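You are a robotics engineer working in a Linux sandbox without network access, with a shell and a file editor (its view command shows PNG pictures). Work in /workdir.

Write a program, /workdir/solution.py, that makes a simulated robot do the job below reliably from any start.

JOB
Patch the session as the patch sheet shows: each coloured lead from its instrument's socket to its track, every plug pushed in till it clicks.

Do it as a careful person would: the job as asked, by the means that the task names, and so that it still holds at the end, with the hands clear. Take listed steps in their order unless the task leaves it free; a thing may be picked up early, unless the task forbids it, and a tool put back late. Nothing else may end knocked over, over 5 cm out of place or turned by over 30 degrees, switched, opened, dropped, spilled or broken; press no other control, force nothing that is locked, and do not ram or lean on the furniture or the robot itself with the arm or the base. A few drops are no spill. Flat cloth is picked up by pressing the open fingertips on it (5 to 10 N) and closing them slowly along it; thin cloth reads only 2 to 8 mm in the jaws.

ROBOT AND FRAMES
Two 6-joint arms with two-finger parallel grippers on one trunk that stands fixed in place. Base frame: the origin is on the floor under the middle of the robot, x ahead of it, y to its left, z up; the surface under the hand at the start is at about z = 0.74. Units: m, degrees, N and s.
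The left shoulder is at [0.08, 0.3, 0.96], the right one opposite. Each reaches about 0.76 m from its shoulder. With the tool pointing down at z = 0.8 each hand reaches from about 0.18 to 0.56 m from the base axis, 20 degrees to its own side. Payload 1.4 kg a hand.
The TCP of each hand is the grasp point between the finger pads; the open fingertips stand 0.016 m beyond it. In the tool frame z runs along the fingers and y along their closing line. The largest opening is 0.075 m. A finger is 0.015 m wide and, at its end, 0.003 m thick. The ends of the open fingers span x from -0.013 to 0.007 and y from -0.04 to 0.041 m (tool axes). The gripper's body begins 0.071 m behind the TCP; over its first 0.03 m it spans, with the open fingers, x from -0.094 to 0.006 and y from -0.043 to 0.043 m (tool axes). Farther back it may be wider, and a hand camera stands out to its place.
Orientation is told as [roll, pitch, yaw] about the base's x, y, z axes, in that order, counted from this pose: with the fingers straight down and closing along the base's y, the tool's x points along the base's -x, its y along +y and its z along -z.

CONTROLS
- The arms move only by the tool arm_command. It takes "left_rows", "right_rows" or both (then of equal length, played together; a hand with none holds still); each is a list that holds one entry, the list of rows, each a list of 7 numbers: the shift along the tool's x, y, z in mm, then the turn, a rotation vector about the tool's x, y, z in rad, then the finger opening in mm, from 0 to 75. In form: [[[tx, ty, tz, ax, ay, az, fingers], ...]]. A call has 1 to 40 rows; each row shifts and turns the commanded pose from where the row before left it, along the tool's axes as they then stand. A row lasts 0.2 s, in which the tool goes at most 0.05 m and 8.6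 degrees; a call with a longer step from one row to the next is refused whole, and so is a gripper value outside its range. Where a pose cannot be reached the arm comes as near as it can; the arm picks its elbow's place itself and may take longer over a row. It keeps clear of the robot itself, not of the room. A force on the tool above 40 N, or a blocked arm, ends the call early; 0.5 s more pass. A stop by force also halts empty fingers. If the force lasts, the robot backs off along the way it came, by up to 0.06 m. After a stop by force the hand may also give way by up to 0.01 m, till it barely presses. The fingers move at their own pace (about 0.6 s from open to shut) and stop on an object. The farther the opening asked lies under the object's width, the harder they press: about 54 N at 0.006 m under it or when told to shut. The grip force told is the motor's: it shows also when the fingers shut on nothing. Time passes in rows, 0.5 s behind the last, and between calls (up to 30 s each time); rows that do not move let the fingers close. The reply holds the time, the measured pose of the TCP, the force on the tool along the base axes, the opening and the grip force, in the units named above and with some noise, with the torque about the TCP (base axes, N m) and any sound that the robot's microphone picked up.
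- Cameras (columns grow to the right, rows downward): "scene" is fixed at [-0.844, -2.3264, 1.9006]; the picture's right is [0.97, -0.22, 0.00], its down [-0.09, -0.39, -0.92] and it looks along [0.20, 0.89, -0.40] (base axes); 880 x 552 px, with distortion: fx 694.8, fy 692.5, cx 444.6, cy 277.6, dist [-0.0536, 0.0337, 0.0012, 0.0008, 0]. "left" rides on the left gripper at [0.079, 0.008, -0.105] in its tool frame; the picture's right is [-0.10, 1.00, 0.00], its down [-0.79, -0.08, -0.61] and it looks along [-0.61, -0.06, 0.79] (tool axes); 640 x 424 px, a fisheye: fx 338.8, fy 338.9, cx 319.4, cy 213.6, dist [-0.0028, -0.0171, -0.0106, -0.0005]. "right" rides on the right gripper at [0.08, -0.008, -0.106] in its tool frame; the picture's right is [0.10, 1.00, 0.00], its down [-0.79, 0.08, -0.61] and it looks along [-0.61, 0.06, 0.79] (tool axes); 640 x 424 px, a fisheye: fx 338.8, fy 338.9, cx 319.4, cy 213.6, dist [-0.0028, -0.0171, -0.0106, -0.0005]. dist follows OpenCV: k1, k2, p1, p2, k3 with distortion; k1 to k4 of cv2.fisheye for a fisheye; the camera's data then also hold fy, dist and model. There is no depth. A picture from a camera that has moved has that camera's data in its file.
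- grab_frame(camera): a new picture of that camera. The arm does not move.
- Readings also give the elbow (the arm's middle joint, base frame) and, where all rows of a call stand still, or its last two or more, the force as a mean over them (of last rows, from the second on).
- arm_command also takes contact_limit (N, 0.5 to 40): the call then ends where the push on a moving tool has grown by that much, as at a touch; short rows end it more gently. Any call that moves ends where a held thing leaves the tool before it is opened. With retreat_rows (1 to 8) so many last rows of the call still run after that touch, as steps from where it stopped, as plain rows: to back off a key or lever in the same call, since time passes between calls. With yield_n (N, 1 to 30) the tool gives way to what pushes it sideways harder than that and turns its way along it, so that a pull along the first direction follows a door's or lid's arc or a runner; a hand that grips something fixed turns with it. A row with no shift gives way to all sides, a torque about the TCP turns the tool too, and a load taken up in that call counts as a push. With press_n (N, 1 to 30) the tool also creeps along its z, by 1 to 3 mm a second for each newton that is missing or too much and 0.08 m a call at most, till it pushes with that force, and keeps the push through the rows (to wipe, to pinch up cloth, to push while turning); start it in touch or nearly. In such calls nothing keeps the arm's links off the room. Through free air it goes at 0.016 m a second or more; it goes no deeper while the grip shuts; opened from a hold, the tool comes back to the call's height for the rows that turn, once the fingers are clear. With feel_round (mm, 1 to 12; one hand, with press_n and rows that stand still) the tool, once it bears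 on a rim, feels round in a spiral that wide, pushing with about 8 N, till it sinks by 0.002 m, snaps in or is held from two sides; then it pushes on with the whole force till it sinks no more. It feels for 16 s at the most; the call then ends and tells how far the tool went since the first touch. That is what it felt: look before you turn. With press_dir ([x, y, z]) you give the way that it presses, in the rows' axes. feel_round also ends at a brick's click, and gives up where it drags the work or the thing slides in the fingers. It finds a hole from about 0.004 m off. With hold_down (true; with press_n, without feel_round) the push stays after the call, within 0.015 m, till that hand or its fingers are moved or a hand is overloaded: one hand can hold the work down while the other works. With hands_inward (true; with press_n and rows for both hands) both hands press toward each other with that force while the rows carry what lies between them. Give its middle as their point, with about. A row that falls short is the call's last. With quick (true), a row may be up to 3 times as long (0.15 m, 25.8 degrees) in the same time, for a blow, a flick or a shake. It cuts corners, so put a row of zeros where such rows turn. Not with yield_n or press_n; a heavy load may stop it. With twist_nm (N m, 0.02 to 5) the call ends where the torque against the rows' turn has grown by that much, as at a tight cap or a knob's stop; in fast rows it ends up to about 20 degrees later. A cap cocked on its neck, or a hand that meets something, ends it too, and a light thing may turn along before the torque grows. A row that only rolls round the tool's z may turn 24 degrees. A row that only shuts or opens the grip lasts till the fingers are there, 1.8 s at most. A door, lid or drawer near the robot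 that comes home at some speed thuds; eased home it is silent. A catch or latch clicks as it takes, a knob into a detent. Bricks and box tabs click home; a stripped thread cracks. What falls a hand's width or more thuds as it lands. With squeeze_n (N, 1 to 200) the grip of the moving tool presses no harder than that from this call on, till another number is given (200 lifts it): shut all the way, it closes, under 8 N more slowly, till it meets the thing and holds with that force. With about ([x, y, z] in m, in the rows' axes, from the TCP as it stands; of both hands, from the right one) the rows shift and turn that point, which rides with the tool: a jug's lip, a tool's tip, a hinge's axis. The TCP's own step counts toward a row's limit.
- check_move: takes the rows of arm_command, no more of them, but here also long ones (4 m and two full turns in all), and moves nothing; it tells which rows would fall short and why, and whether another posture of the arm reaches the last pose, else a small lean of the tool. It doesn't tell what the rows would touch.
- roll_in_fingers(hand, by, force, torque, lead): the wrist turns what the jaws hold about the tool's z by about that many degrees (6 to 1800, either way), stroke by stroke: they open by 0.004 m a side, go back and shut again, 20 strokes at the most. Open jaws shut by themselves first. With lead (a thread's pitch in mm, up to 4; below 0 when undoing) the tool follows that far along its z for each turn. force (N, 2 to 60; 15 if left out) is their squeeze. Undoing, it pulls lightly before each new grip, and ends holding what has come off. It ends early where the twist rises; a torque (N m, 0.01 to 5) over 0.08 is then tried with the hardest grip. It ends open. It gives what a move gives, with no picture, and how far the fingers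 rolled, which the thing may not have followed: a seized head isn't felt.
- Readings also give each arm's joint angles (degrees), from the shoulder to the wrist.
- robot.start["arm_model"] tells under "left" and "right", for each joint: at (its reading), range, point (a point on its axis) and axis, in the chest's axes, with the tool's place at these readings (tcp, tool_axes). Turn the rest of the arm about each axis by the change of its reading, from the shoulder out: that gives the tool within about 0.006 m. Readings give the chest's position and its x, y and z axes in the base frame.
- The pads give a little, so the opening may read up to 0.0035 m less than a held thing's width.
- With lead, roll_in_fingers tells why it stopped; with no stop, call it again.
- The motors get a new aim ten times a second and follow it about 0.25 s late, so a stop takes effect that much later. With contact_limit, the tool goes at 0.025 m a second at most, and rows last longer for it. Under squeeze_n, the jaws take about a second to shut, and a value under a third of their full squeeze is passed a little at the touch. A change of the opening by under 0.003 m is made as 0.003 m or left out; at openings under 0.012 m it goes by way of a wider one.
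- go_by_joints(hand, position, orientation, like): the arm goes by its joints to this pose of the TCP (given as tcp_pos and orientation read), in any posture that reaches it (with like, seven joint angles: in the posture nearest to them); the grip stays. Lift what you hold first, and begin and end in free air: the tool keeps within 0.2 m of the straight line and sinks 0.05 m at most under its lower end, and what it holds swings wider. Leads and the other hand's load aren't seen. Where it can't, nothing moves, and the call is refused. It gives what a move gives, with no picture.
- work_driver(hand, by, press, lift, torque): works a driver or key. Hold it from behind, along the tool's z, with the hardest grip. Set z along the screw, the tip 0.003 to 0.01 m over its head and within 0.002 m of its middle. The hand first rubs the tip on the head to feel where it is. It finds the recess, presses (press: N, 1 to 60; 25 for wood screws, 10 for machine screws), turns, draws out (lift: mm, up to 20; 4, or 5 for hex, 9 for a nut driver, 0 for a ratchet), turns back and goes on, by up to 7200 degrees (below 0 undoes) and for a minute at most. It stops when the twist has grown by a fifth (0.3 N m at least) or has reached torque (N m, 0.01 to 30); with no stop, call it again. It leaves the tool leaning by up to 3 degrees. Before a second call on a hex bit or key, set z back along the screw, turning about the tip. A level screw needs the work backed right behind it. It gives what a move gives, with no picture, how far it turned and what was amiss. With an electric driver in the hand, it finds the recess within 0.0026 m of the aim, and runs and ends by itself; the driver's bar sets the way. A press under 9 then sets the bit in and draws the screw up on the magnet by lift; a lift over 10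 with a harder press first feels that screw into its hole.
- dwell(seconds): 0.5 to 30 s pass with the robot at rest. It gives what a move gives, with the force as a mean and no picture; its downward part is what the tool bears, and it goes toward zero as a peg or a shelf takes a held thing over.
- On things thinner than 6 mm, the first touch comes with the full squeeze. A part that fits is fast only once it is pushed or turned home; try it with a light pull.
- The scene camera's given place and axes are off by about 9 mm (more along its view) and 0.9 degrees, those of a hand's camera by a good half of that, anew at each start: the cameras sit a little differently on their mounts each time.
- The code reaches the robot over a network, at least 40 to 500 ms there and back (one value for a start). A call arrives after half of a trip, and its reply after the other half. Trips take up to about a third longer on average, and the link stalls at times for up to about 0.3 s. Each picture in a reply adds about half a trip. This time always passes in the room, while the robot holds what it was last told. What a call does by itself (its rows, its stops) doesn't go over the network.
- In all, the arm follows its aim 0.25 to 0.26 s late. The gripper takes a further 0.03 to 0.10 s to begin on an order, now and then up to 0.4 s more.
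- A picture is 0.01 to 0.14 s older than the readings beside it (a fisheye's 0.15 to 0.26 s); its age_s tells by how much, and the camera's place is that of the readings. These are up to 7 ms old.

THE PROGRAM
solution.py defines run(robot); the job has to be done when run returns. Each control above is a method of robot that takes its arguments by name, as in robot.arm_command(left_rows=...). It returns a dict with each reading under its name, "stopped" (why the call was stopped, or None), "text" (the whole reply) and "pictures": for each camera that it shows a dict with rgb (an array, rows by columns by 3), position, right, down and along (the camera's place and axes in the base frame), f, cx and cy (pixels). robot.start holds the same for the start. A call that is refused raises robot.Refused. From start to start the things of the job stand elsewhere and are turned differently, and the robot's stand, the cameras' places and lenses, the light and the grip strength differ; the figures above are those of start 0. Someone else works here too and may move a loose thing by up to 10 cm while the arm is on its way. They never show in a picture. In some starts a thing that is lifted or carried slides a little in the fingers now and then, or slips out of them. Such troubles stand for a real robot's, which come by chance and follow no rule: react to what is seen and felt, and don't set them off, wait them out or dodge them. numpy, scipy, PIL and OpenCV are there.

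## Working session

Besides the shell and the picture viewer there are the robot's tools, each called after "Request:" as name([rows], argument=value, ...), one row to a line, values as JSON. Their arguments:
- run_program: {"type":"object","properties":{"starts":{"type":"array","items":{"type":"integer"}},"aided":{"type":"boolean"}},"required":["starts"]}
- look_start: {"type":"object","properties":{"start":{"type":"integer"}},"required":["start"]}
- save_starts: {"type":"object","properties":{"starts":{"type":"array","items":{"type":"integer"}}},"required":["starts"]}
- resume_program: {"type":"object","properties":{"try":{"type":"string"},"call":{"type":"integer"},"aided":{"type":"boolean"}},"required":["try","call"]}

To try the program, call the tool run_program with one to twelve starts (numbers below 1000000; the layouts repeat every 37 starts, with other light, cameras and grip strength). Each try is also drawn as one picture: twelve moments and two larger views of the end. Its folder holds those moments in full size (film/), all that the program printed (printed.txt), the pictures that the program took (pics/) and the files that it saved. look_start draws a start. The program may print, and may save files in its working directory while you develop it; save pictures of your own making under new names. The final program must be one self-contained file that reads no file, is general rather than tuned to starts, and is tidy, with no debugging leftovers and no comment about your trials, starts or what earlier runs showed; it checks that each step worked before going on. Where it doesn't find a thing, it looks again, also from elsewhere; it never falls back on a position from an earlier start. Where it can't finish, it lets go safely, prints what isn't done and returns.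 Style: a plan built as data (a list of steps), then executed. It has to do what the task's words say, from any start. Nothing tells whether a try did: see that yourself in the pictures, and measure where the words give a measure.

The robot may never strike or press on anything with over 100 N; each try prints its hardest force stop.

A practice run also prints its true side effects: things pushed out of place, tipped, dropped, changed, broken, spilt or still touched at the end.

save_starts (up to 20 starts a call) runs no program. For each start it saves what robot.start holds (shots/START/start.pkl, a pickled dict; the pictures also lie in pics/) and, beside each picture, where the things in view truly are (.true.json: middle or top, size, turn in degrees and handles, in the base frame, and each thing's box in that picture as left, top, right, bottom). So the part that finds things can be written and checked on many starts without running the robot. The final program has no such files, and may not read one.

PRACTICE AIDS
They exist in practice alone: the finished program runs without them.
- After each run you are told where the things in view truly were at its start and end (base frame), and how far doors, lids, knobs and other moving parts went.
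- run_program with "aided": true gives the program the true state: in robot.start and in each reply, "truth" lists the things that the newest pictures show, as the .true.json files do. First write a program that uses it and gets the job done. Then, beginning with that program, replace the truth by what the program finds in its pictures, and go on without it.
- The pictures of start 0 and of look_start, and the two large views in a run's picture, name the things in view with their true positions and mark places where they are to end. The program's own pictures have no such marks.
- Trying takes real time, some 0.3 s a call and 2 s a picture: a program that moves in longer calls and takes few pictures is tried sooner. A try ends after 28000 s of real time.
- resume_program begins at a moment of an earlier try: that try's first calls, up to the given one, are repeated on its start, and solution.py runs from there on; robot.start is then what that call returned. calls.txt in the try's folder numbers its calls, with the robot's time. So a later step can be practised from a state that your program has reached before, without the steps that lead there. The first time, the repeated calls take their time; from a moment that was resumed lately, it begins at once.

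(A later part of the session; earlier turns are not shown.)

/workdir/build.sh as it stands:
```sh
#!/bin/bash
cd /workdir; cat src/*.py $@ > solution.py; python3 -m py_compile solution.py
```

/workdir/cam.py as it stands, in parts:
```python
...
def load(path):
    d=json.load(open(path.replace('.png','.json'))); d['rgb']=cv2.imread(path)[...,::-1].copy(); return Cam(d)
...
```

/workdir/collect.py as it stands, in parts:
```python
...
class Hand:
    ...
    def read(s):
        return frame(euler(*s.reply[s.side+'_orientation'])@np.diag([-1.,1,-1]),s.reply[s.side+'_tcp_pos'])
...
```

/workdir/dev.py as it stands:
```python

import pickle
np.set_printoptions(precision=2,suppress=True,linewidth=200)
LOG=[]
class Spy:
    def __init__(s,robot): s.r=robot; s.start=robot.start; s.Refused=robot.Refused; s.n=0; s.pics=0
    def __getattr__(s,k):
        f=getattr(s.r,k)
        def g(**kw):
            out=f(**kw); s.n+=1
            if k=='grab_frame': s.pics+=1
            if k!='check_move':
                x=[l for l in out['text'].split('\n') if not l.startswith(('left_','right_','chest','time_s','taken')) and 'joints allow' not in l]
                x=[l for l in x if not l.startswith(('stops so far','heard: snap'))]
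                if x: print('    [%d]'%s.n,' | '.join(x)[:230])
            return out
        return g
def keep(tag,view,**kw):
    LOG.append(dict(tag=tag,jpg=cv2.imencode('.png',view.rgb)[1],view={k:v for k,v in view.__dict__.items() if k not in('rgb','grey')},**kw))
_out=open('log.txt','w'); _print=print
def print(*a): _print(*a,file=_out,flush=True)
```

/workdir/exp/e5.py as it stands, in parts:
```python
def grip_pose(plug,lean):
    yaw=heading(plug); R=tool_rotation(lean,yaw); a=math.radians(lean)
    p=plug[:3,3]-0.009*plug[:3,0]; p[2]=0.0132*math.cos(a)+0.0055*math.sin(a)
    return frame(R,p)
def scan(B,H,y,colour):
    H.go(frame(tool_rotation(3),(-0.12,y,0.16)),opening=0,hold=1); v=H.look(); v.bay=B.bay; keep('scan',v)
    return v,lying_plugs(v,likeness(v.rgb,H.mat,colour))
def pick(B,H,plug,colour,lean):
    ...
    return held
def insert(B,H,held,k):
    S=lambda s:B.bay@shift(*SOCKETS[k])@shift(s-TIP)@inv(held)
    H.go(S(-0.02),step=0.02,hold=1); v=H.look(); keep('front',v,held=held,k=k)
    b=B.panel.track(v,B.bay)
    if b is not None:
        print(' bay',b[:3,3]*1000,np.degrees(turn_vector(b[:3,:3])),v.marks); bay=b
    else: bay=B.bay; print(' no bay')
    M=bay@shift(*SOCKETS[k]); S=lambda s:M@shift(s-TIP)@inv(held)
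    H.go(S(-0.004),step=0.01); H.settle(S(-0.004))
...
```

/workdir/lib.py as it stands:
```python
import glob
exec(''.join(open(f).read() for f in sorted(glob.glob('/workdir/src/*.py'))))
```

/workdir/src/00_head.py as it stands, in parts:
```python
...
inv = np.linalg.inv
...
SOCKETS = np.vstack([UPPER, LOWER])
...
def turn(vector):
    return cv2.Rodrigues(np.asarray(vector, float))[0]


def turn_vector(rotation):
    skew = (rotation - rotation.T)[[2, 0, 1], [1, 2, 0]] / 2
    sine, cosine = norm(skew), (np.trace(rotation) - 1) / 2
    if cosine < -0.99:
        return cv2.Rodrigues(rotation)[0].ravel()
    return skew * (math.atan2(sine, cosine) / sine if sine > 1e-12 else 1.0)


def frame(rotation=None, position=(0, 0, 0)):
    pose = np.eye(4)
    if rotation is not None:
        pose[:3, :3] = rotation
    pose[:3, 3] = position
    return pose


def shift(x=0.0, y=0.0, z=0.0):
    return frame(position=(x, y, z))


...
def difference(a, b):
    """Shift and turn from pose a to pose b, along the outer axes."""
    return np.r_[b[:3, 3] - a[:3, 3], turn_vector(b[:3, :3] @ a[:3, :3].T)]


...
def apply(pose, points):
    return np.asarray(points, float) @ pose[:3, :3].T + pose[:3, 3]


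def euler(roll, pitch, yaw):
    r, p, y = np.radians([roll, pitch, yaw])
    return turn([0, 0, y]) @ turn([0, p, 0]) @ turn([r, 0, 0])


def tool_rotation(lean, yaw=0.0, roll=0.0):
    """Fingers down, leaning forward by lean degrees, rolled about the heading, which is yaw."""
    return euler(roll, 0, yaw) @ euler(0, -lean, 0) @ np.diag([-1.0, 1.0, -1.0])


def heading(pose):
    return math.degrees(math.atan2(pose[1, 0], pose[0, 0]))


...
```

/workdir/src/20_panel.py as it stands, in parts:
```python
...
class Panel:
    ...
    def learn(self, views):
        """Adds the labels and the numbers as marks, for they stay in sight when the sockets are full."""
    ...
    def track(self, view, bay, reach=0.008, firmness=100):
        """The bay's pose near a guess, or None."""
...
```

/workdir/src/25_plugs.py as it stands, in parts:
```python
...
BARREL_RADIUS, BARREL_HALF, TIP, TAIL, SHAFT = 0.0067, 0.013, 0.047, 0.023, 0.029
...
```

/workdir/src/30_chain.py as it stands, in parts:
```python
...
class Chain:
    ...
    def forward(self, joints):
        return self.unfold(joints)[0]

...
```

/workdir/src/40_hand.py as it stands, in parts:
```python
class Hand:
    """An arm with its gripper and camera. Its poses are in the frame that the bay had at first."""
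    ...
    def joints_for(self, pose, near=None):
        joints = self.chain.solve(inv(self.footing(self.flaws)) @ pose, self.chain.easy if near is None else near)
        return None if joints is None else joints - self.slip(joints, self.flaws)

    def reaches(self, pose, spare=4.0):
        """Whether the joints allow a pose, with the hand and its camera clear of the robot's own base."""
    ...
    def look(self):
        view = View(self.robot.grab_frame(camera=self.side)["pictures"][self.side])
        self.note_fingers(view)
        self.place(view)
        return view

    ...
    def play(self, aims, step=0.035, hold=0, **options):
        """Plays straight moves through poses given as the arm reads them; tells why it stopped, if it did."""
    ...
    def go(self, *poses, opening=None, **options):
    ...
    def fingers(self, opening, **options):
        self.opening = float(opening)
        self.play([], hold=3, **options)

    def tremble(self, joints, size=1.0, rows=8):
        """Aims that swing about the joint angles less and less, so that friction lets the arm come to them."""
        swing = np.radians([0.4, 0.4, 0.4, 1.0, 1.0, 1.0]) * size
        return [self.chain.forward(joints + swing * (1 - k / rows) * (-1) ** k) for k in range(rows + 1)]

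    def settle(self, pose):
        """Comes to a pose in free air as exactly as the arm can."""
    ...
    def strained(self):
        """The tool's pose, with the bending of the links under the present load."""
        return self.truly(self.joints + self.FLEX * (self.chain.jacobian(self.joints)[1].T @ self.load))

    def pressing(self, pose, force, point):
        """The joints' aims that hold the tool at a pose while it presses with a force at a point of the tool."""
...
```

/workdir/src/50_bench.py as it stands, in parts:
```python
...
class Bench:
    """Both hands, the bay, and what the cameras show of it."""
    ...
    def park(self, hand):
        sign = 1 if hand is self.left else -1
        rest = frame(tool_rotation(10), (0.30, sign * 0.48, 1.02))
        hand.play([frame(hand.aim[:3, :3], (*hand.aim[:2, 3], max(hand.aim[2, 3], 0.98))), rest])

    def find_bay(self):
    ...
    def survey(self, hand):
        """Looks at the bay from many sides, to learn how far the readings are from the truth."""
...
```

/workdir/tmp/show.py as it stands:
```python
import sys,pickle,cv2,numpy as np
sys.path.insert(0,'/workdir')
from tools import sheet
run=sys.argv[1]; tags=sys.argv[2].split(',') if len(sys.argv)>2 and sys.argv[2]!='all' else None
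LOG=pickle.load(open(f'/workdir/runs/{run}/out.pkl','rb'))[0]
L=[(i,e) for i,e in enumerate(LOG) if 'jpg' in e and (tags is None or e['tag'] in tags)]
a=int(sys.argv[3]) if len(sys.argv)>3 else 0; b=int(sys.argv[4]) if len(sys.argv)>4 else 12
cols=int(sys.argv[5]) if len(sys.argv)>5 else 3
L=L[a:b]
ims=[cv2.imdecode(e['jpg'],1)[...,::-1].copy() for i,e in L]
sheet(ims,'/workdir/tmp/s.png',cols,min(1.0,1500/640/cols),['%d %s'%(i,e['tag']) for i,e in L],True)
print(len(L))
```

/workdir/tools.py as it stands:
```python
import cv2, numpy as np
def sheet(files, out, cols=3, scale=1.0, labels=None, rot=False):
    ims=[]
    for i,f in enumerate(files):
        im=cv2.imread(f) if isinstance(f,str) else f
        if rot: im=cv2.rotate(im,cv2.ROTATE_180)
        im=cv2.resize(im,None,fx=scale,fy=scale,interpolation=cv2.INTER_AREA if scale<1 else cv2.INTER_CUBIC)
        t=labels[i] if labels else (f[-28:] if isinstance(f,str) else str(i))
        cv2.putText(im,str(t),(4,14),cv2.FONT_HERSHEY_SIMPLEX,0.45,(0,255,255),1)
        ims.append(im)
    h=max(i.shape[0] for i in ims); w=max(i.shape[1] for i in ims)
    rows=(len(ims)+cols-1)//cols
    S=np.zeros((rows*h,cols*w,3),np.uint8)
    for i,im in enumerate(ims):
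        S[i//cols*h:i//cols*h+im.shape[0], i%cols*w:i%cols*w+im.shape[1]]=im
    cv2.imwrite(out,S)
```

```bash
cd /workdir; cat > tmp/c2.py <<'E'
import sys; sys.path.insert(0,'/workdir')
from lib import *
import pickle
np.set_printoptions(precision=3,suppress=True,linewidth=200)
class R: start=pickle.load(open('shots/3/start.pkl','rb'))
H=Hand(R,'left')
TIPP=np.array([0.003,0,0.0145])
for bx,by in ((0.5,-0.21),(0.5,-0.31),(0.45,-0.11),(0.4,-0.31),(0.4,-0.11)):
  H.stand=inv(shift(bx,by,0.748)); out=[]
  for lean in (10,20,30,40,50,60,70):
    best=None
    for y in np.arange(0.21,-0.21,-0.01):
        az=math.degrees(math.atan2(by+y-0.3,bx+0.025-0.06))
        P=frame(tool_rotation(lean,az),(0.025,y,0.102))@shift(*-TIPP)
        if H.reaches(P,5) and H.reaches(shift(z=0.03)@P,2): best=y
    out.append(None if best is None else round(best,2))
  print(bx,by,out)
H=Hand(R,'right')
print('max lean at sockets')
for bx,by in ((0.5,-0.21),(0.5,-0.31),(0.45,-0.11),(0.4,-0.31),(0.4,-0.11)):
  H.stand=inv(shift(bx,by,0.748)); out=[]
  for k in (0,3,7,8,11,15):
    ok=[l for l in range(0,90,2) if H.reaches(frame(tool_rotation(l),SOCKETS[k]+(-0.04,0,0.006)),4)]
    out.append((ok[0],ok[-1]) if ok else None)
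  print(bx,by,out)
H=Hand(R,'left')
print('left')
for bx,by in ((0.5,-0.21),(0.5,-0.31),(0.45,-0.11),(0.4,-0.31),(0.4,-0.11)):
  H.stand=inv(shift(bx,by,0.748)); out=[]
  for k in (0,1,3,8,9,10,11):
    ok=[l for l in range(0,90,2) if H.reaches(frame(tool_rotation(l),SOCKETS[k]+(-0.025,0,0.006)),4)]
    out.append((ok[0],ok[-1]) if ok else None)
  print(bx,by,out)
E
python3 tmp/c2.py
```

```text
0.5 -0.21 [None, None, np.float64(0.15), np.float64(0.07), np.float64(0.01), np.float64(-0.04), np.float64(-0.08)]
0.5 -0.31 [None, None, None, np.float64(0.17), np.float64(0.11), np.float64(0.06), np.float64(0.02)]
0.45 -0.11 [np.float64(0.14), np.float64(0.06), np.float64(-0.01), np.float64(-0.07), np.float64(-0.13), np.float64(-0.18), np.float64(-0.2)]
0.4 -0.31 [None, np.float64(0.21), np.float64(0.15), np.float64(0.09), np.float64(0.04), np.float64(-0.01), np.float64(-0.05)]
0.4 -0.11 [np.float64(0.07), np.float64(0.01), np.float64(-0.05), np.float64(-0.11), np.float64(-0.16), np.float64(-0.2), np.float64(-0.2)]
max lean at sockets
0.5 -0.21 [(2, 86), (0, 78), (0, 76), (0, 82), (0, 72), (0, 72)]
0.5 -0.31 [(0, 80), (0, 74), (0, 80), (0, 74), (0, 70), (0, 78)]
0.45 -0.11 [(10, 88), (0, 82), (0, 70), (0, 88), (0, 76), (0, 64)]
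0.4 -0.31 [(0, 76), (0, 58), (0, 76), (0, 70), (0, 56), (0, 74)]
0.4 -0.11 [(0, 88), (0, 80), (0, 58), (0, 86), (0, 74), (0, 56)]
left
0.5 -0.21 [(12, 88), (22, 88), (50, 88), (16, 88), (26, 88), (40, 88), (58, 88)]
0.5 -0.31 [(36, 88), (50, 88), None, (40, 88), (58, 88), None, None]
0.45 -0.11 [(0, 82), (0, 84), (12, 88), (0, 80), (0, 84), (4, 88), (16, 88)]
0.4 -0.31 [(14, 88), (32, 88), (80, 88), (20, 88), (40, 88), (68, 88), None]
0.4 -0.11 [(0, 80), (0, 84), (0, 88), (0, 78), (0, 82), (0, 86), (4, 88)]
```

```bash
cd /workdir; python3 - <<'E'
s=open('exp/e5.py').read()
head=s[:s.index('def insert(')]
open('exp/common.py','w').write(head)
E
cat > exp/e6.py <<'E'
TIPP=np.array([0.003,0,0.0145])
def brace(B,H,ys,N=22):
    best=None
    for y in np.arange(0.21,-0.21,-0.01):
        if y<ys+0.15: break
        p=apply(inv(H.stand),apply(B.bay,[0.03,y,0.102]))
        az=math.degrees(math.atan2(p[1]-0.3,p[0]-0.06))
        for lean in (20,30,40,50):
            P=B.bay@frame(tool_rotation(lean,az),(0.03,y,0.102))@shift(*-TIPP)
            if H.reaches(P,5) and H.reaches(shift(z=0.03)@P,2): best=(P,y,lean,az); break
    P=best[0]; print(' brace',best[1:])
    back=lambda d,z: shift(-d*math.cos(math.radians(best[3])),-d*math.sin(math.radians(best[3])),z)@P
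    H.go(back(0.10,0.09),back(0.02,0.03),opening=0,hold=1)
    v=H.look(); keep('brace',v); b=B.panel.track(v,B.bay,0.014,1)
    if b is not None: print(' brace sees',b[:3,3]*1000,v.marks)
    H.go(shift(z=-0.003)@P,step=0.008,hold=1)
    for F in (8,15,N):
        q=H.pressing(P,np.array([0,0,-F]),TIPP)
        stop=H.play([H.chain.forward(q)]+H.tremble(q,0.4,4),step=0.02,hold=2)
        d=difference(P,H.strained())
        print('  hold',F,stop,d[:3]*1000,np.degrees(d[3:]),H.load)
    return back
def unbrace(B,H,back):
    H.go(back(0,0),step=0.02); H.go(back(0.02,0.03),back(0.10,0.09))
def truth(robot_reply):
    return {t['name']:t for t in robot_reply.get('truth',[])}
def insert(B,H,held,k,hold=True):
    S=lambda s:B.bay@shift(*SOCKETS[k])@shift(s-TIP)@inv(held)
    H.go(S(-0.02),step=0.02,hold=1)
    back=brace(B,B.left,SOCKETS[k,1]) if hold else None
    v=H.look(); keep('front',v,held=held,k=k)
    b=B.panel.track(v,B.bay)
    if b is not None:
        print(' bay',b[:3,3]*1000,np.degrees(turn_vector(b[:3,:3])),v.marks); bay=b
    else: bay=B.bay; print(' no bay')
    M=bay@shift(*SOCKETS[k]); S=lambda s:M@shift(s-TIP)@inv(held)
    H.go(S(-0.004),step=0.01); H.settle(S(-0.004))
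    st=dict(s=-0.004,dz=0,dy=0,p=0,y=0)
    def push(F,lead,wig=1.0):
        def at(p,y):
            P=M@shift(0,st['dy'],st['dz'])@frame(euler(0,st['p']+p,st['y']+y))@shift(st['s']+lead-TIP)@inv(held)
            return H.pressing(P,M[:3,0]*F,held[:3,3])
        qc=at(0,0)
        aims=[H.chain.forward(at(wig*p,wig*y)) for p,y in ((1,0),(1,1),(0,1),(-1,1),(-1,0),(-1,-1),(0,-1),(0,0))] if wig else []
        stop=H.play(aims+H.tremble(qc,0.6,6),hold=3)
        e=inv(M)@H.strained()@held@shift(TIP); ds=e[0,3]-st['s']; st['s']=e[0,3]
        r=np.degrees(turn_vector(e[:3,:3]))
        if st['s']>0.008:
            st['p']-=0.4*r[1]; st['dy']+=0.5*(e[1,3]-st['dy'])
        print('  F%2d p%4.1f %s %s %s %s %s %s'%(F,st['p'],(e[:3,3]*1000).round(1),r.round(1),H.load[:3].round(0),H.load[3:].round(1),H.heard,stop or ''))
        return ds,stop
    for i in range(8):
        ds,stop=push(2+(i>2)*2,0.004,0 if st['s']<0.008 else 0.7)
        if st['s']>0.014: break
    F=6
    for i in range(26):
        ds,stop=push(F,0.001)
        if H.heard or stop or st['s']>0.034: break
        if ds<0.0012: F+=2 if F<10 else 1
    s1=st['s']
    v=H.look(); b=B.panel.track(v,bay,0.014,3); keep('end',v,held=held,k=k)
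    if b is not None:
        e2=inv(b@shift(*SOCKETS[k]))@v.tool@held@shift(TIP); print('  cam %s %s'%((e2[:3,3]*1000).round(1),np.degrees(turn_vector(e2[:3,:3])).round(1)))
    H.go(S(s1),step=0.02); H.play(H.tremble(H.joints_for(S(s1)))); H.fingers(24)
    H.go(shift(-0.02,0,0.06)@S(0.029),step=0.015,hold=1)
    if hold:
        print('  holder',B.left.robot.dwell(seconds=0.5)['left_wrist_force']); keep('hold',B.left.look()); unbrace(B,B.left,back)
    v=H.look(); keep('away',v)
    b=B.panel.track(v,B.bay,0.014)
    if b is not None:
        print(' bay after',b[:3,3]*1000,round(heading(b),1)); B.bay=frame(turn([0,0,math.radians(heading(b))]),(*b[:2,3],0))
def run(robot):
    B=Bench(Spy(robot)); R=B.right; L=B.left; B.park(L); B.find_bay(); B.survey(R); B.panel.learn(R.sightings)
    B.park(R); B.survey(L); B.park(L)
    try:
        for colour,y,jobs in (('white',-0.15,(14,7)),('green',-0.06,(13,4))):
            for k in jobs:
                v,P=scan(B,R,y,colour); P=[p for p in P if p[0]>0.4]
                print(colour,k,[(round(float(s),2),*(p[:2,3]*1000).round().tolist(),round(heading(p))) for s,p in P])
                P=[p for s,p in P if p[0,3]<-0.04]
                P=[p for p in P if R.reaches(grip_pose(p,36 if k>7 else 34))]
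                if not P: continue
                plug=min(P,key=lambda p:abs(p[1,3]-SOCKETS[k,1]))
                held=pick(B,R,plug,colour,36 if k>7 else 34)
                if R.width>0.011: insert(B,R,held,k)
    finally:
        pickle.dump((LOG,R.mat,R.mount),open('out.pkl','wb'))
E
./build.sh dev.py exp/common.py exp/e6.py
```

```text
(no output)
```

Request:
run_program(starts=[2])

```text
start 2: the program ran to its end; ended at 449 s after 223 calls; force stops 0; side effects: none; picture: runs/015_start2/film.png
truly, at the start (base frame, m): red jack lead middle [0.364, 0.114, 0.751]; red jack plug middle [0.467, 0.126, 0.755], turned -95.0 degrees; red jack plug middle [0.463, 0.083, 0.755], turned -95.0 degrees; orange jack lead middle [0.398, -0.495, 0.751]; orange jack plug middle [0.5, -0.473, 0.755], turned -90.0 degrees; orange jack plug middle [0.5, -0.517, 0.755], turned -90.0 degrees; yellow jack lead middle [0.338, -0.04, 0.751]; yellow jack plug middle [0.44, -0.018, 0.755], turned -90.0 degrees; yellow jack plug middle [0.44, -0.062, 0.755], turned -90.0 degrees; green jack lead middle [0.338, -0.28, 0.751]; green jack plug middle [0.44, -0.258, 0.755], turned -90.0 degrees; green jack plug middle [0.44, -0.302, 0.755], turned -90.0 degrees; blue jack lead middle [0.372, 0.205, 0.751]; blue jack plug middle [0.475, 0.218, 0.755], turned -95.0 degrees; blue jack plug middle [0.471, 0.174, 0.755], turned -95.0 degrees; purple jack lead middle [0.398, -0.59, 0.751]
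truly, at the end (base frame, m): red jack lead middle [0.364, 0.114, 0.751]; red jack plug middle [0.467, 0.126, 0.755], turned -95.0 degrees; red jack plug middle [0.463, 0.083, 0.755], turned -95.0 degrees; orange jack lead middle [0.399, -0.495, 0.751]; orange jack plug middle [0.501, -0.473, 0.755], turned -90.0 degrees; orange jack plug middle [0.501, -0.517, 0.755], turned -90.0 degrees; yellow jack lead middle [0.34, -0.04, 0.751]; yellow jack plug middle [0.442, -0.018, 0.755], turned -90.0 degrees; yellow jack plug middle [0.442, -0.062, 0.755], turned -90.0 degrees; green jack lead middle [0.398, -0.258, 0.791]; green jack plug middle [0.497, -0.223, 0.824], turned -90.0 degrees; green jack plug middle [0.498, -0.298, 0.782], turned -90.0 degrees; blue jack lead middle [0.372, 0.205, 0.751]; blue jack plug middle [0.475, 0.218, 0.755], turned -95.0 degrees; blue jack plug middle [0.471, 0.174, 0.755], turned -95.0 degrees; purple jack lead middle [0.399, -0.59, 0.751]
```

```bash
cd /workdir; cut -c1-150 runs/015_start2/log.txt; python3 tmp/show.py 015_start2 brace,front,end,hold,away,scan 0 12
```

```text
right [2.2 2.5 2.1 3.8 2.  2.2 1.9 1.4 2.9 2.2] [ 0.  -0.  -0.4  1.  -0.3  0.2  1.8 -0.2 -0.  -0.9 -0.2 -0.6  0.6 -0.5  0.9] 6
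left [1.8 3.6 3.5 2.4 6.  3.5 3.1] [-0.2  0.1 -0.9  1.2  0.6 -0.   0.2  0.7 -0.1 -0.5 -1.3  0.3 -0.3  0.3 -0.1] 4
    [37] left hand out of reach, approached as far as the arm can: row 2 (row 2: joint 4 at its end (1 is at the shoulder); short by 0.012 m and 0.0 d
white 14 [(0.61, -72.0, -149.0, -1), (0.54, -72.0, -193.0, 1)]
 hover 0.77 [ 0.49 -0.79  0.  ] 0.0
 down [ 0.72 -0.66  0.04] [-0.08 -0.32 -0.12] width 0.0132 held [-1.64  0.   10.28]
 brace (np.float64(0.019999999999999823), 50, -46.33089899267121)
 brace sees [ 1.25  2.34 -1.42] 17
  hold 8 None [3.31 0.42 1.07] [-0.24 -0.83  0.22] [-1.3   1.7   8.7  -0.04 -0.08  0.01]
  hold 15 None [ 4.69  0.48 -0.2 ] [-0.37 -1.32  0.34] [ 0.2   0.6  16.5  -0.1  -0.12  0.01]
  hold 22 None [ 1.82  1.24 -4.82] [ 0.16 -0.7   0.44] [ 0.1   0.1  23.1  -0.17 -0.19  0.  ]
 bay [ 0.18  0.93 -0.33] [-0.19 -0.16  0.25] 24
  F 2 p 0.0 [ 1.2 -0.9  1.3] [-0.1 -0.4 -0.2] [-1.  0. -1.] [0.  0.1 0. ]  
  F 2 p 0.0 [ 6.2 -0.3 -0.2] [-0.  -0.1 -0.1] [-2. -0. -2.] [ 0.   0.1 -0. ]  
  F 2 p-0.1 [10.7 -0.8 -0.1] [-0.1  0.2 -0.2] [-3.  1.  0.] [ 0. -0.  0.]  
  F 4 p-0.1 [15.4 -1.4 -0.1] [-0.1  0.1 -0.1] [-2.  0. -4.] [-0.   0.2 -0. ]  
  F 6 p-0.1 [17.  -0.9 -0.4] [-0. -0.  0.] [-6.  0. -3.] [ 0.   0.2 -0. ]  
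  F 6 p-0.1 [18.6 -0.4  0. ] [0.1 0.1 0.1] [-5.  0.  0.] [-0.   0.1  0. ]  
  F 6 p-0.2 [19.3 -0.1  0.1] [0.2 0.2 0.2] [-7.  1.  2.] [-0.  0. -0.]  
  F 8 p-0.3 [19.6 -0.3 -0.1] [0.1 0.3 0.1] [-8.  0.  1.] [0. 0. 0.]  
  F10 p-0.3 [20.2 -0.2 -0.1] [-0.1  0.1  0. ] [-9. -0.  0.] [ 0.   0.1 -0. ]  
  F11 p-0.2 [21.6 -0.5 -0.1] [-0.  -0.4  0.2] [-9. -1. -1.] [0.  0.2 0. ]  
  F11 p-0.2 [22.8  0.1 -0.2] [-0.1 -0.   0.2] [-7.  0. -5.] [ 0.   0.3 -0. ]  
  F11 p-0.1 [24.1 -0.2 -0.2] [ 0.1 -0.2  0.1] [-8.  0. -2.] [-0.   0.3  0. ]  
  F11 p-0.1 [26.1 -0.1  0. ] [ 0.1 -0.1  0.2] [-8. -0. -3.] [ 0.   0.2 -0. ]  
  F11 p-0.0 [28.1 -0.3 -0.2] [-0.  -0.2  0.2] [-9. -1. -2.] [ 0.   0.2 -0. ]  
  F11 p-0.1 [29.7 -0.3 -0.9] [0.  0.3 0.2] [-10.  -1.  -2.] [ 0.   0.2 -0. ] heard: snap 
  cam [29.4 -0.7  0.7] [0. 0. 0.]
  holder [-1.0, -0.5, 22.6]
 bay after [ 0.53 -0.96 -0.5 ] 0.1
white 7 [(0.6, -59.0, -205.0, -26)]
 hover 0.77 [-1.31 -0.17  0.  ] -24.6
 down [ 1.64 -0.34  0.13] [-0.22 -0.2  -0.01] width 0.0132 held [-1.88  0.   10.16]
 brace (np.float64(0.019999999999999823), 50, -46.3490888505698)
 brace sees [ 0.39  0.6  -2.66] 16
  hold 8 None [ 4.27 -0.48  2.22] [-0.62 -1.37  0.61] [ 0.9  -0.7  10.3  -0.05 -0.04  0.01]
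  hold 15 None [4.86 0.15 1.03] [-0.45 -1.39  0.57] [ 0.    0.6  16.6  -0.09 -0.14 -0.01]
  hold 22 None [ 1.35  2.06 -5.96] [ 0.47 -0.38  0.38] [-0.7   1.   22.   -0.16 -0.13  0.01]
 bay [ 0.45  0.29 -1.03] [-0.11 -0.02  0.36] 26
  F 2 p 0.0 [ 4.9 -0.3  1.7] [-0.2 -0.6 -0.1] [ 1.  1. -1.] [ 0.   0.1 -0. ]  
  F 2 p 0.1 [11.  -0.9  1. ] [-0.  -0.2 -0.1] [-1. -0. -1.] [-0.  0.  0.]  
  F 2 p 0.2 [17.8 -0.2  1.3] [-0.1 -0.4  0. ] [-2. -0.  3.] [-0.  -0.1  0. ]  
  F 6 p 0.1 [20.1  0.1  0.2] [-0.   0.3  0. ] [-5.  0. -1.] [-0.   0.1  0. ]  
  F 6 p-0.1 [21.6  0.4  0.2] [0.1 0.5 0. ] [-7.  1.  0.] [-0.  0.  0.]  
  F 6 p-0.2 [22.8  0.   0. ] [-0.1  0.4 -0.1] [-7. -0. -1.] [-0.   0.1  0. ]  
  F 8 p-0.1 [25.9  0.6  0.8] [ 0.2 -0.4  0.3] [-7.  1. -1.] [-0.   0.1 -0. ]  
  F 8 p-0.0 [28.6  0.5  0.4] [ 0.3 -0.1  0.1] [-8.  1. -0.] [0.  0.1 0. ] heard: snap 
  cam [28.3 -0.7  1.4] [ 0.3 -0.3  0. ]
  holder [-0.3, 0.5, 22.9]
 bay after [ 1.09 -1.13 -1.11] 0.2
green 13 [(0.63, -72.0, -49.0, 0), (0.63, -72.0, -92.0, 1)]
 hover 0.77 [-1.09  0.17  0.  ] -0.2
 down [ 1.63 -1.22 -0.34] [-0.09 -0.1  -0.1 ] width 0.0134 held [-1.29  0.    9.7 ]
 brace (np.float64(0.06999999999999987), 50, -43.38829889526729)
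 brace sees [ 1.6   1.19 -1.55] 14
  hold 8 None [3.04 0.02 1.08] [-0.28 -0.95  0.14] [-0.4   1.2   9.1  -0.06 -0.11  0.01]
  hold 15 None [ 2.63 -0.32  0.69] [-0.73 -1.21  0.26] [-0.5   0.4  17.4  -0.1  -0.11  0.04]
  hold 22 None [ 1.07  3.25 -6.69] [ 0.58 -0.26  0.44] [-0.7   0.6  22.3  -0.17 -0.18  0.01]
 bay [ 1.17  0.94 -0.11] [-0.1  -0.33  0.24] 24
  F 2 p 0.0 [ 3.1 -1.1  0.8] [-0.1 -0.4 -0.1] [ 1. -1. -2.] [0.  0.1 0. ]  
  F 2 p-0.1 [ 8.1 -1.5 -0.4] [-0.2  0.2 -0.2] [-4.  0.  0.] [ 0. -0.  0.]  
  F 2 p-0.2 [11.5 -1.5 -0.3] [-0.1  0.4  0. ] [-6. -0.  3.] [-0.  -0.1  0. ]  
  F 4 p-0.3 [16.  -2.3  0.1] [-0.2  0.1  0. ] [-4.  0.  0.] [-0.  0.  0.]  
  F 6 p-0.3 [16.7 -2.2 -0.1] [0.  0.1 0.2] [-8.  1.  2.] [ 0.  -0.   0.1]  
  F 8 p-0.4 [17.2 -2.5 -0.3] [0.1 0.2 0.3] [-8. -1.  1.] [0.  0.1 0. ]  
  F10 p-0.5 [18.  -2.5 -0.2] [-0.   0.3  0.1] [-9. -1.  0.] [0.  0.2 0. ]  
  F11 p-0.6 [17.7 -2.7 -1.2] [0.1 0.4 0.1] [-14.   2.   2.] [-0.  0.  0.]  
  F12 p-0.7 [18.6 -2.4 -0.6] [-0.1  0.2  0.1] [-12.   1.   1.] [0.  0.1 0. ]  
  F13 p-0.7 [19.6 -2.8 -0.2] [ 0.1 -0.2  0.1] [-14.  -0.   4.] [0.  0.2 0. ]  
  F14 p-0.7 [20.3 -1.8 -0.9] [-0.1  0.2  0.2] [-16.   0.   3.] [-0.  0.  0.]  
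  F15 p-0.8 [21.4 -2.1 -0.7] [-0.2  0.   0.1] [-17.   0.   1.] [ 0.   0.1 -0. ]  
  F16 p-0.7 [22.9 -2.5 -0.7] [-0.3 -0.2  0.1] [-16.  -0.  -1.] [-0.   0.2 -0. ]  
  F16 p-0.6 [24.7 -2.3 -0.5] [-0.3 -0.1  0.1] [-16.   1.  -1.] [-0.   0.2  0. ]  
  F16 p-0.6 [26.8 -1.7 -0.2] [-0.2 -0.1  0.2] [-15.  -0.  -2.] [-0.   0.2  0. ]  
  F16 p-0.5 [29.2 -2.1 -0.2] [-0.3 -0.1  0.1] [-15.  -1.  -2.] [-0.   0.2  0. ] heard: snap 
  cam [28.2 -0.6  0.9] [-0.1 -0.3  0.1]
  holder [0.5, 1.2, 22.7]
 bay after [ 2.31  0.62 -0.28] 0.4
green 4 [(0.6, -55.0, -34.0, 17)]
 hover 0.77 [-1.27 -0.03  0.  ] 16.6
 down [ 2.99  0.92 -0.31] [ 0.19 -0.49  0.02] width 0.0132 held [-0.42  0.    8.91]
 brace (np.float64(0.13999999999999993), 40, -38.489953789033706)
 brace sees [ 2.59  0.85 -2.09] 16
  hold 8 None [-0.41  0.96  1.74] [-0.02 -0.56 -0.07] [-1.5   1.1  12.4  -0.03 -0.02  0.  ]
  hold 15 None [-0.83  2.66  0.17] [ 0.15 -0.22  0.18] [-2.4   2.3  20.8  -0.08 -0.08 -0.01]
  hold 22 None [-2.79  3.16 -5.89] [0.68 0.6  0.21] [-0.4   0.9  24.8  -0.07 -0.06 -0.01]
 bay [ 3.4  -0.4   0.09] [-0.06 -0.22 -0.  ] 21
  F 2 p 0.0 [2.  0.1 1. ] [-0.1 -0.6 -0.2] [ 0. -1. -1.] [ 0.   0.1 -0. ]  
  F 2 p 0.0 [7.4 0.4 0.8] [-0.2 -0.3 -0.1] [ 0.  0. -1.] [ 0.   0.1 -0. ]  
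  F 2 p-0.2 [ 9.9 -0.8  0.1] [-0.5  0.4 -0.1] [-4. -0.  3.] [-0.  -0.1 -0. ]  
  F 4 p 0.1 [15.9 -0.6  0.7] [-0.3 -0.7 -0.1] [-2.  1. -0.] [ 0.   0.1 -0. ]  
  F 6 p-0.1 [16.4 -1.8 -0.2] [-0.6  0.4 -0.2] [-8.  0.  1.] [-0. -0. -0.]  
  F 8 p 0.0 [17.8 -2.   0.6] [-0.3 -0.2 -0. ] [-7.  0.  2.] [-0.  0. -0.]  
  F 8 p-0.0 [17.7 -2.5 -0.3] [-0.4  0.  -0.1] [-10.  -1.   1.] [-0.  0. -0.]  
  F10 p-0.2 [17.8 -2.7 -0.8] [-0.5  0.4  0. ] [-12.  -2.   1.] [ 0.   0.1 -0. ]  
  F11 p-0.2 [18.8 -2.6 -0.2] [-0.2 -0.  -0. ] [-11.  -2.  -0.] [ 0.   0.1 -0.1]  
  F12 p-0.2 [18.8 -2.8 -0.5] [-0.3  0.1  0. ] [-14.  -0.   0.] [-0.   0.1  0. ]  
  F13 p-0.0 [21.1 -2.9  0.6] [-0.3 -0.5  0. ] [-10.  -0.  -1.] [-0.   0.2 -0. ]  
  F13 p 0.0 [23.4 -3.2 -0.1] [-0.3 -0.   0.1] [-11.  -2.  -4.] [0.  0.2 0. ]  
  F13 p-0.0 [25.3 -2.8 -0.1] [0.1 0.  0.2] [-14.  -0.  -2.] [ 0.   0.2 -0. ]  
  F13 p 0.1 [28.1 -2.5  0.6] [-0.1 -0.4  0.1] [-9. -0. -2.] [-0.   0.3 -0. ] heard: snap 
  cam [27.2 -0.2  1.8] [ 0.2 -0.6  0.2]
  holder [-0.9, 0.4, 23.7]
 bay after [ 3.57  0.07 -0.66] 0.2
12
```

View /workdir/tmp/s.png

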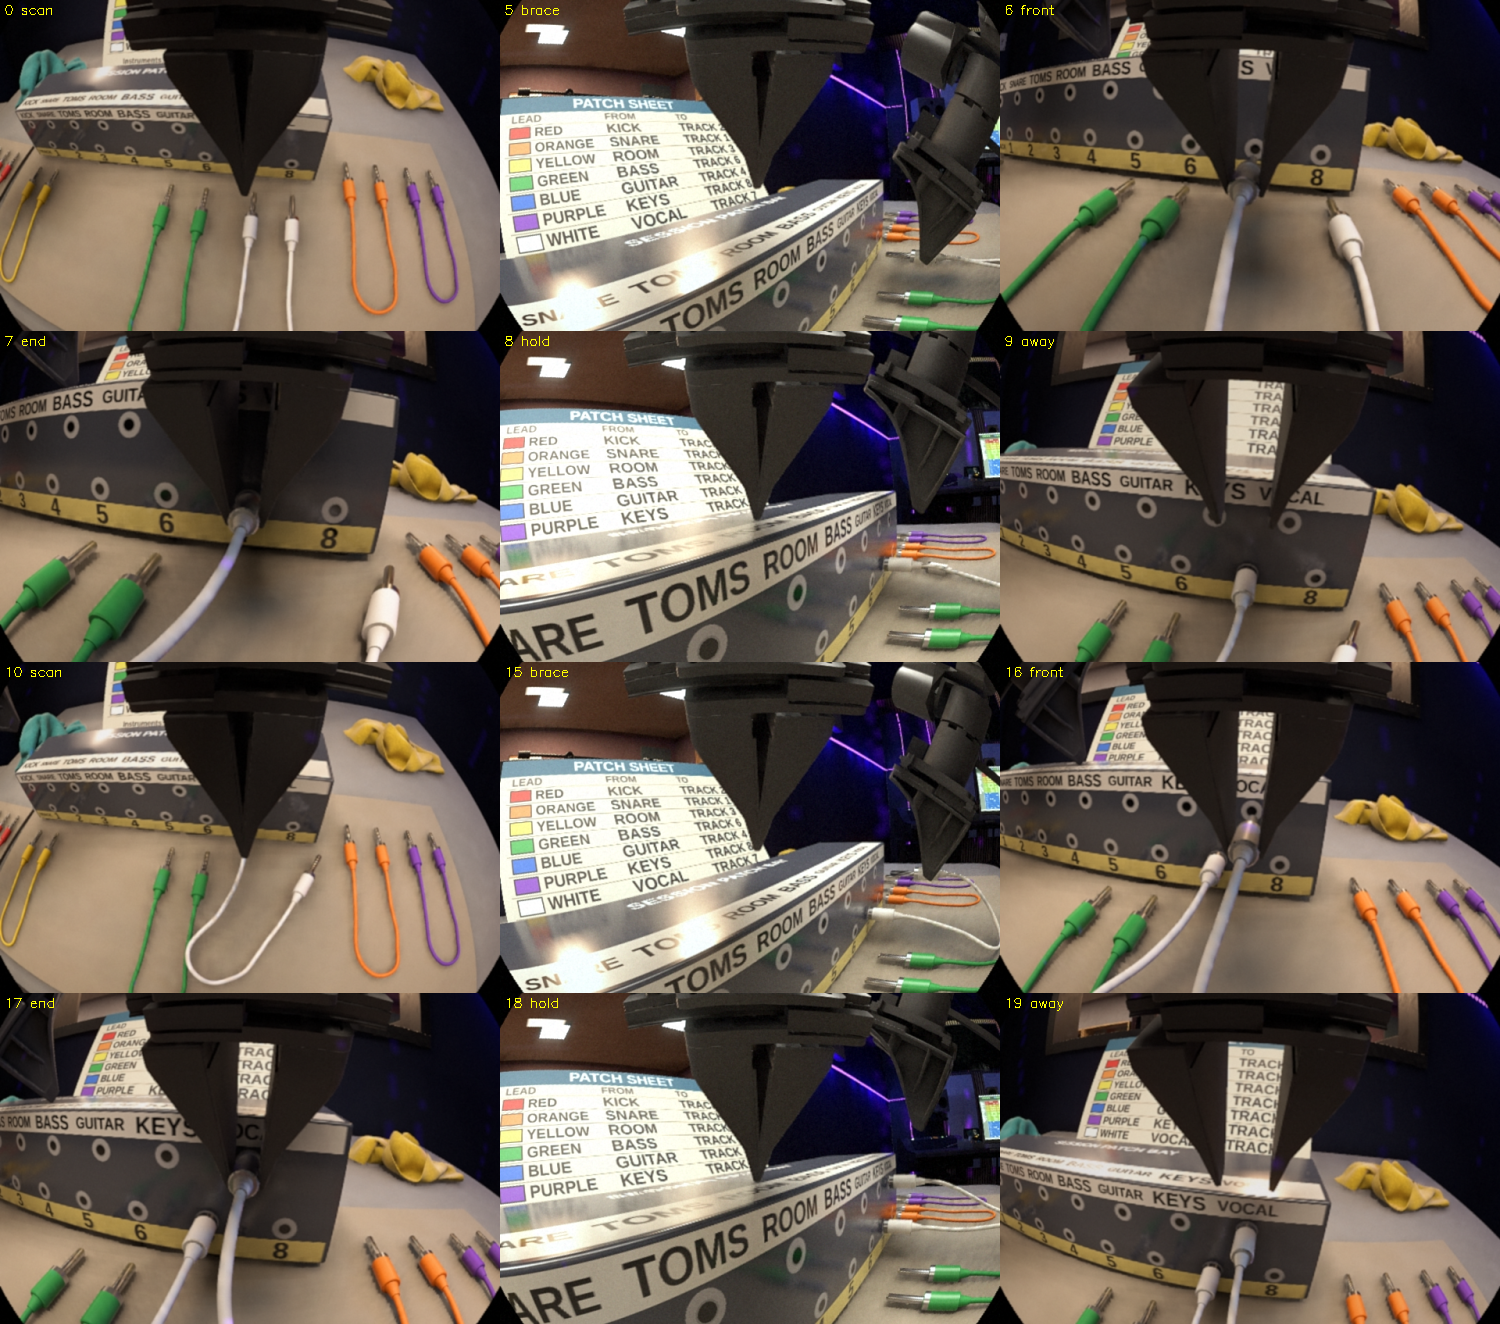

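```bash
cd /workdir; cat > exp/e7.py <<'E'
def tr(H,colour):
    rep=H.robot.r.grab_frame(camera='scene')
    return [(np.array(t.get('middle',t.get('top')))*1000).round().tolist() for t in rep.get('truth',[]) if colour in t['name'] and 'plug' in t['name']]
def run(robot):
    B=Bench(Spy(robot)); R=B.right; L=B.left; B.park(L); B.find_bay(); B.survey(R); B.panel.learn(R.sightings)
    try:
        L.play([frame(tool_rotation(45,-60),(0.33,0.10,0.95))])
        colour='orange'
        v,P=scan(B,R,-0.28,colour); P=[p for s,p in P if s>0.4]
        plug=max(P,key=lambda p:p[1,3])
        held=pick(B,R,plug,colour,36)
        at=lambda x,y,z,pitch=0,yaw=0: frame(euler(0,pitch,yaw),(x,y,z))@inv(held)
        for p in ((-0.05,-0.263,0.08),(-0.06,-0.263,0.15,-10),(-0.06,-0.263,0.22,-25),(-0.06,-0.263,0.29,-40),(-0.06,-0.263,0.38,-45),(-0.06,-0.1,0.38,-45),(-0.06,0.05,0.38,-45),
                  (-0.06,0.05,0.30,-45),(-0.09,0.05,0.25,-35),(-0.14,0.05,0.18,-25),(-0.16,0.05,0.12,-10),(-0.12,0.03,0.06,0),(-0.07,0.0125,0.033,0)):
            R.go(at(*p),step=0.012,hold=4); keep('L%s'%(p,),L.look()); print(p,R.width,tr(R,colour))
        keep('R',R.look())
        R.go(at(-0.07,0.0125,0.007),step=0.01,hold=2); R.fingers(30); R.go(at(-0.08,0.0125,0.09)); scan(B,R,0.12,colour)
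    finally:
        pickle.dump((LOG,R.mat,R.mount),open('out.pkl','wb'))
E
./build.sh dev.py exp/common.py exp/e7.py
```

```text
(no output)
```

Request:
run_program(starts=[3], aided=true)

```text
start 3: the program crashed; ended at 55 s after 38 calls; force stops 0; side effects: pb orange b is still touched; picture: runs/016_start3/film.png
truly, at the start (base frame, m): red jack lead middle [0.398, 0.096, 0.751]; red jack plug middle [0.5, 0.118, 0.755], turned -90.0 degrees; red jack plug middle [0.5, 0.074, 0.755], turned -90.0 degrees; orange jack lead middle [0.398, -0.496, 0.751]; orange jack plug middle [0.5, -0.473, 0.755], turned -90.0 degrees; orange jack plug middle [0.5, -0.517, 0.755], turned -90.0 degrees; yellow jack lead middle [0.338, -0.041, 0.751]; yellow jack plug middle [0.44, -0.018, 0.755], turned -90.0 degrees; yellow jack plug middle [0.44, -0.062, 0.755], turned -90.0 degrees; green jack lead middle [0.338, -0.28, 0.751]; green jack plug middle [0.44, -0.258, 0.755], turned -90.0 degrees; green jack plug middle [0.44, -0.302, 0.755], turned -90.0 degrees; blue jack lead middle [0.398, 0.188, 0.751]; blue jack plug middle [0.5, 0.21, 0.755], turned -90.0 degrees; blue jack plug middle [0.5, 0.166, 0.755], turned -90.0 degrees; purple jack lead middle [0.398, -0.591, 0.751]
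truly, at the end (base frame, m): red jack lead middle [0.398, 0.096, 0.751]; red jack plug middle [0.5, 0.118, 0.755], turned -90.0 degrees; red jack plug middle [0.5, 0.074, 0.755], turned -90.0 degrees; orange jack lead middle [0.385, -0.479, 0.774]; orange jack plug middle [0.5, -0.469, 0.755], turned -90.0 degrees; orange jack plug middle [0.462, -0.474, 0.826], turned -90.0 degrees; yellow jack lead middle [0.338, -0.041, 0.751]; yellow jack plug middle [0.44, -0.018, 0.755], turned -90.0 degrees; yellow jack plug middle [0.44, -0.062, 0.755], turned -90.0 degrees; green jack lead middle [0.338, -0.28, 0.751]; green jack plug middle [0.44, -0.258, 0.755], turned -90.0 degrees; green jack plug middle [0.44, -0.302, 0.755], turned -90.0 degrees; blue jack lead middle [0.398, 0.188, 0.751]; blue jack plug middle [0.5, 0.21, 0.755], turned -90.0 degrees; blue jack plug middle [0.5, 0.166, 0.755], turned -90.0 degrees; purple jack lead middle [0.398, -0.591, 0.751]
Traceback (most recent call last):
  File "solution.py", line 770, in run
    R.go(at(*p),step=0.012,hold=4); keep('L%s'%(p,),L.look()); print(p,R.width,tr(R,colour))
                                                                               ~~^^^^^^^^^^
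  File "solution.py", line 758, in tr
    return [(np.array(t.get('middle',t.get('top')))*1000).round().tolist() for t in rep.get('truth',[]) if colour in t['name'] and 'plug' in t['name']]
             ~~~~~~~~~~~~~~~~~~~~~~~~~~~~~~~~~~~~~~^~~~~
TypeError: unsupported operand type(s) for *: 'NoneType' and 'int'
```

```bash
cd /workdir; head -c 700 shots/3/pics/000_scene.true.json; echo; cat runs/016_start3/log.txt; python3 tmp/show.py 016_start3 all 0 6
```

```text
{"time_s": 0.0, "things": [{"name": "red jack lead", "centre": [0.398, 0.096, 0.751], "corners": [[0.347, 0.081, 0.75], [0.466, 0.074, 0.755], [0.466, 0.118, 0.755], [0.346, 0.112, 0.75]], "top_z": 0.755, "box": [593, 265, 612, 274]}, {"name": "red jack plug", "centre": [0.5, 0.118, 0.755], "size": [0.014, 0.014, 0.07], "yaw": -90.0, "tilt": 90, "foot_top_z": [0.748, 0.762], "box": [606, 264, 620, 267]}, {"name": "red jack plug", "centre": [0.5, 0.074, 0.755], "size": [0.014, 0.014, 0.07], "yaw": -90.0, "tilt": 90, "foot_top_z": [0.748, 0.762], "box": [612, 267, 625, 271]}, {"name": "orange jack lead", "centre": [0.398, -0.496, 0.751], "corners": [[0.344, -0.513, 0.75], [0.466, -0.517, 0.755
right [2.3 2.4 2.  3.  1.8 2.4 3.2 1.9 4.  2.4] [ 0.1  0.4  0.  -1.5 -0.1 -0.1 -0.5 -0.9  0.7 -0.6 -0.5 -0.2  0.6  1.2 -1.2] 5
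 hover 0.81 [-0.08 -1.57  0.  ] -2.4
 down [ 1.44 -0.79  1.64] [-0.36 -0.24  0.26] width 0.0132 held [-1.02  0.   11.48]
6
```

View /workdir/tmp/s.png

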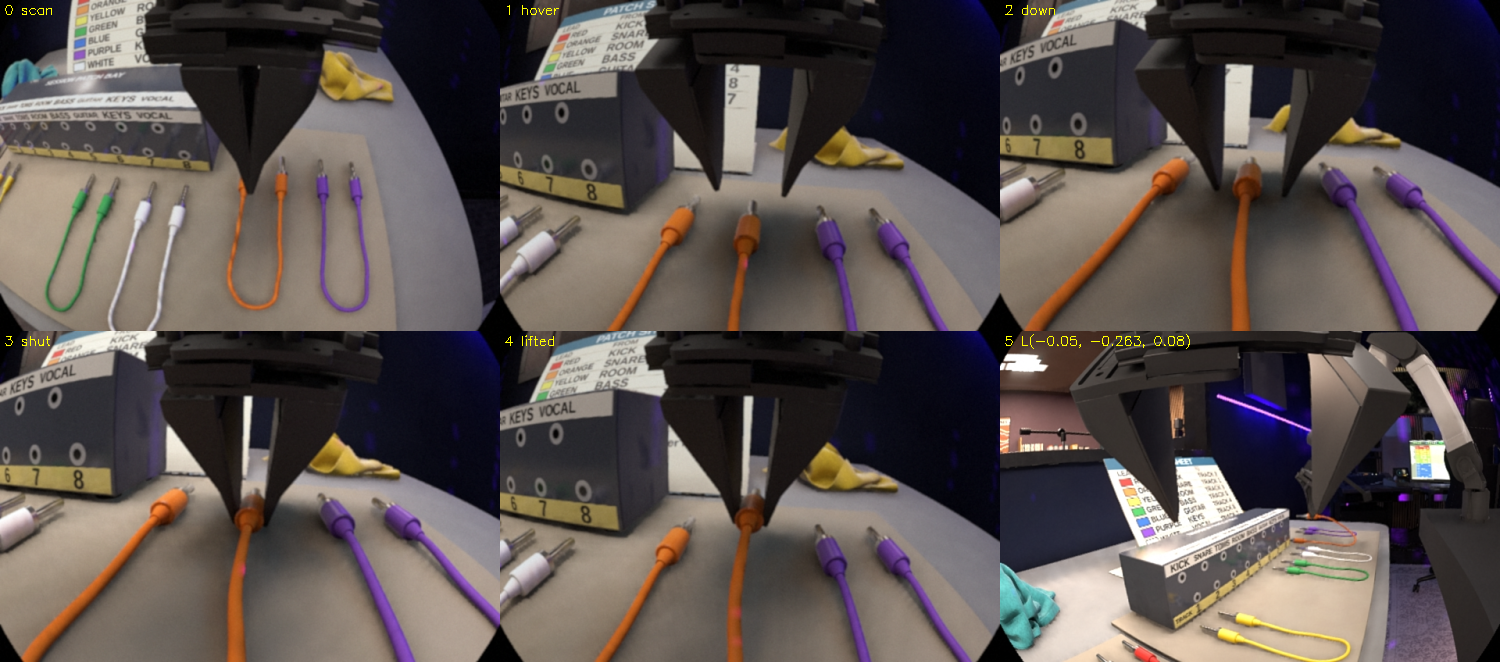

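```bash
cd /workdir; sed -i "s/t.get('middle',t.get('top'))/t['centre']/; s/scan(B,R,-0.28,colour)/scan(B,R,-0.34,colour)/; s/L.play(\[frame(tool_rotation(45,-60),(0.33,0.10,0.95))\])/L.opening=0; L.play([frame(tool_rotation(40,-50),(0.36,0.10,0.98))])/" exp/e7.py; sed -i "s/\.round()\.tolist() for t in rep/.round().tolist()+[t['yaw'],t['tilt']] for t in rep/" exp/e7.py; ./build.sh dev.py exp/common.py exp/e7.py
```

```text
(no output)
```

Request:
run_program(starts=[3], aided=true)

```text
start 3: the program ran to its end; ended at 109 s after 80 calls; force stops 0; side effects: none; picture: runs/017_start3/film.png
truly, at the start (base frame, m): red jack lead middle [0.398, 0.096, 0.751]; red jack plug middle [0.5, 0.118, 0.755], turned -90.0 degrees; red jack plug middle [0.5, 0.074, 0.755], turned -90.0 degrees; orange jack lead middle [0.398, -0.496, 0.751]; orange jack plug middle [0.5, -0.473, 0.755], turned -90.0 degrees; orange jack plug middle [0.5, -0.517, 0.755], turned -90.0 degrees; yellow jack lead middle [0.338, -0.041, 0.751]; yellow jack plug middle [0.44, -0.018, 0.755], turned -90.0 degrees; yellow jack plug middle [0.44, -0.062, 0.755], turned -90.0 degrees; green jack lead middle [0.338, -0.28, 0.751]; green jack plug middle [0.44, -0.258, 0.755], turned -90.0 degrees; green jack plug middle [0.44, -0.302, 0.755], turned -90.0 degrees; blue jack lead middle [0.398, 0.188, 0.751]; blue jack plug middle [0.5, 0.21, 0.755], turned -90.0 degrees; blue jack plug middle [0.5, 0.166, 0.755], turned -90.0 degrees; purple jack lead middle [0.398, -0.591, 0.751]
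truly, at the end (base frame, m): red jack lead middle [0.398, 0.096, 0.751]; red jack plug middle [0.5, 0.118, 0.755], turned -90.0 degrees; red jack plug middle [0.5, 0.074, 0.755], turned -90.0 degrees; orange jack lead middle [0.333, -0.212, 0.756]; orange jack plug middle [0.44, -0.198, 0.755], turned -91.0 degrees; orange jack plug middle [0.401, -0.161, 0.755], turned -38.0 degrees; yellow jack lead middle [0.338, -0.041, 0.751]; yellow jack plug middle [0.44, -0.018, 0.755], turned -90.0 degrees; yellow jack plug middle [0.44, -0.062, 0.755], turned -90.0 degrees; green jack lead middle [0.338, -0.28, 0.751]; green jack plug middle [0.44, -0.258, 0.755], turned -90.0 degrees; green jack plug middle [0.44, -0.302, 0.755], turned -90.0 degrees; blue jack lead middle [0.398, 0.188, 0.751]; blue jack plug middle [0.5, 0.21, 0.755], turned -90.0 degrees; blue jack plug middle [0.5, 0.166, 0.755], turned -90.0 degrees; purple jack lead middle [0.398, -0.591, 0.751]
```

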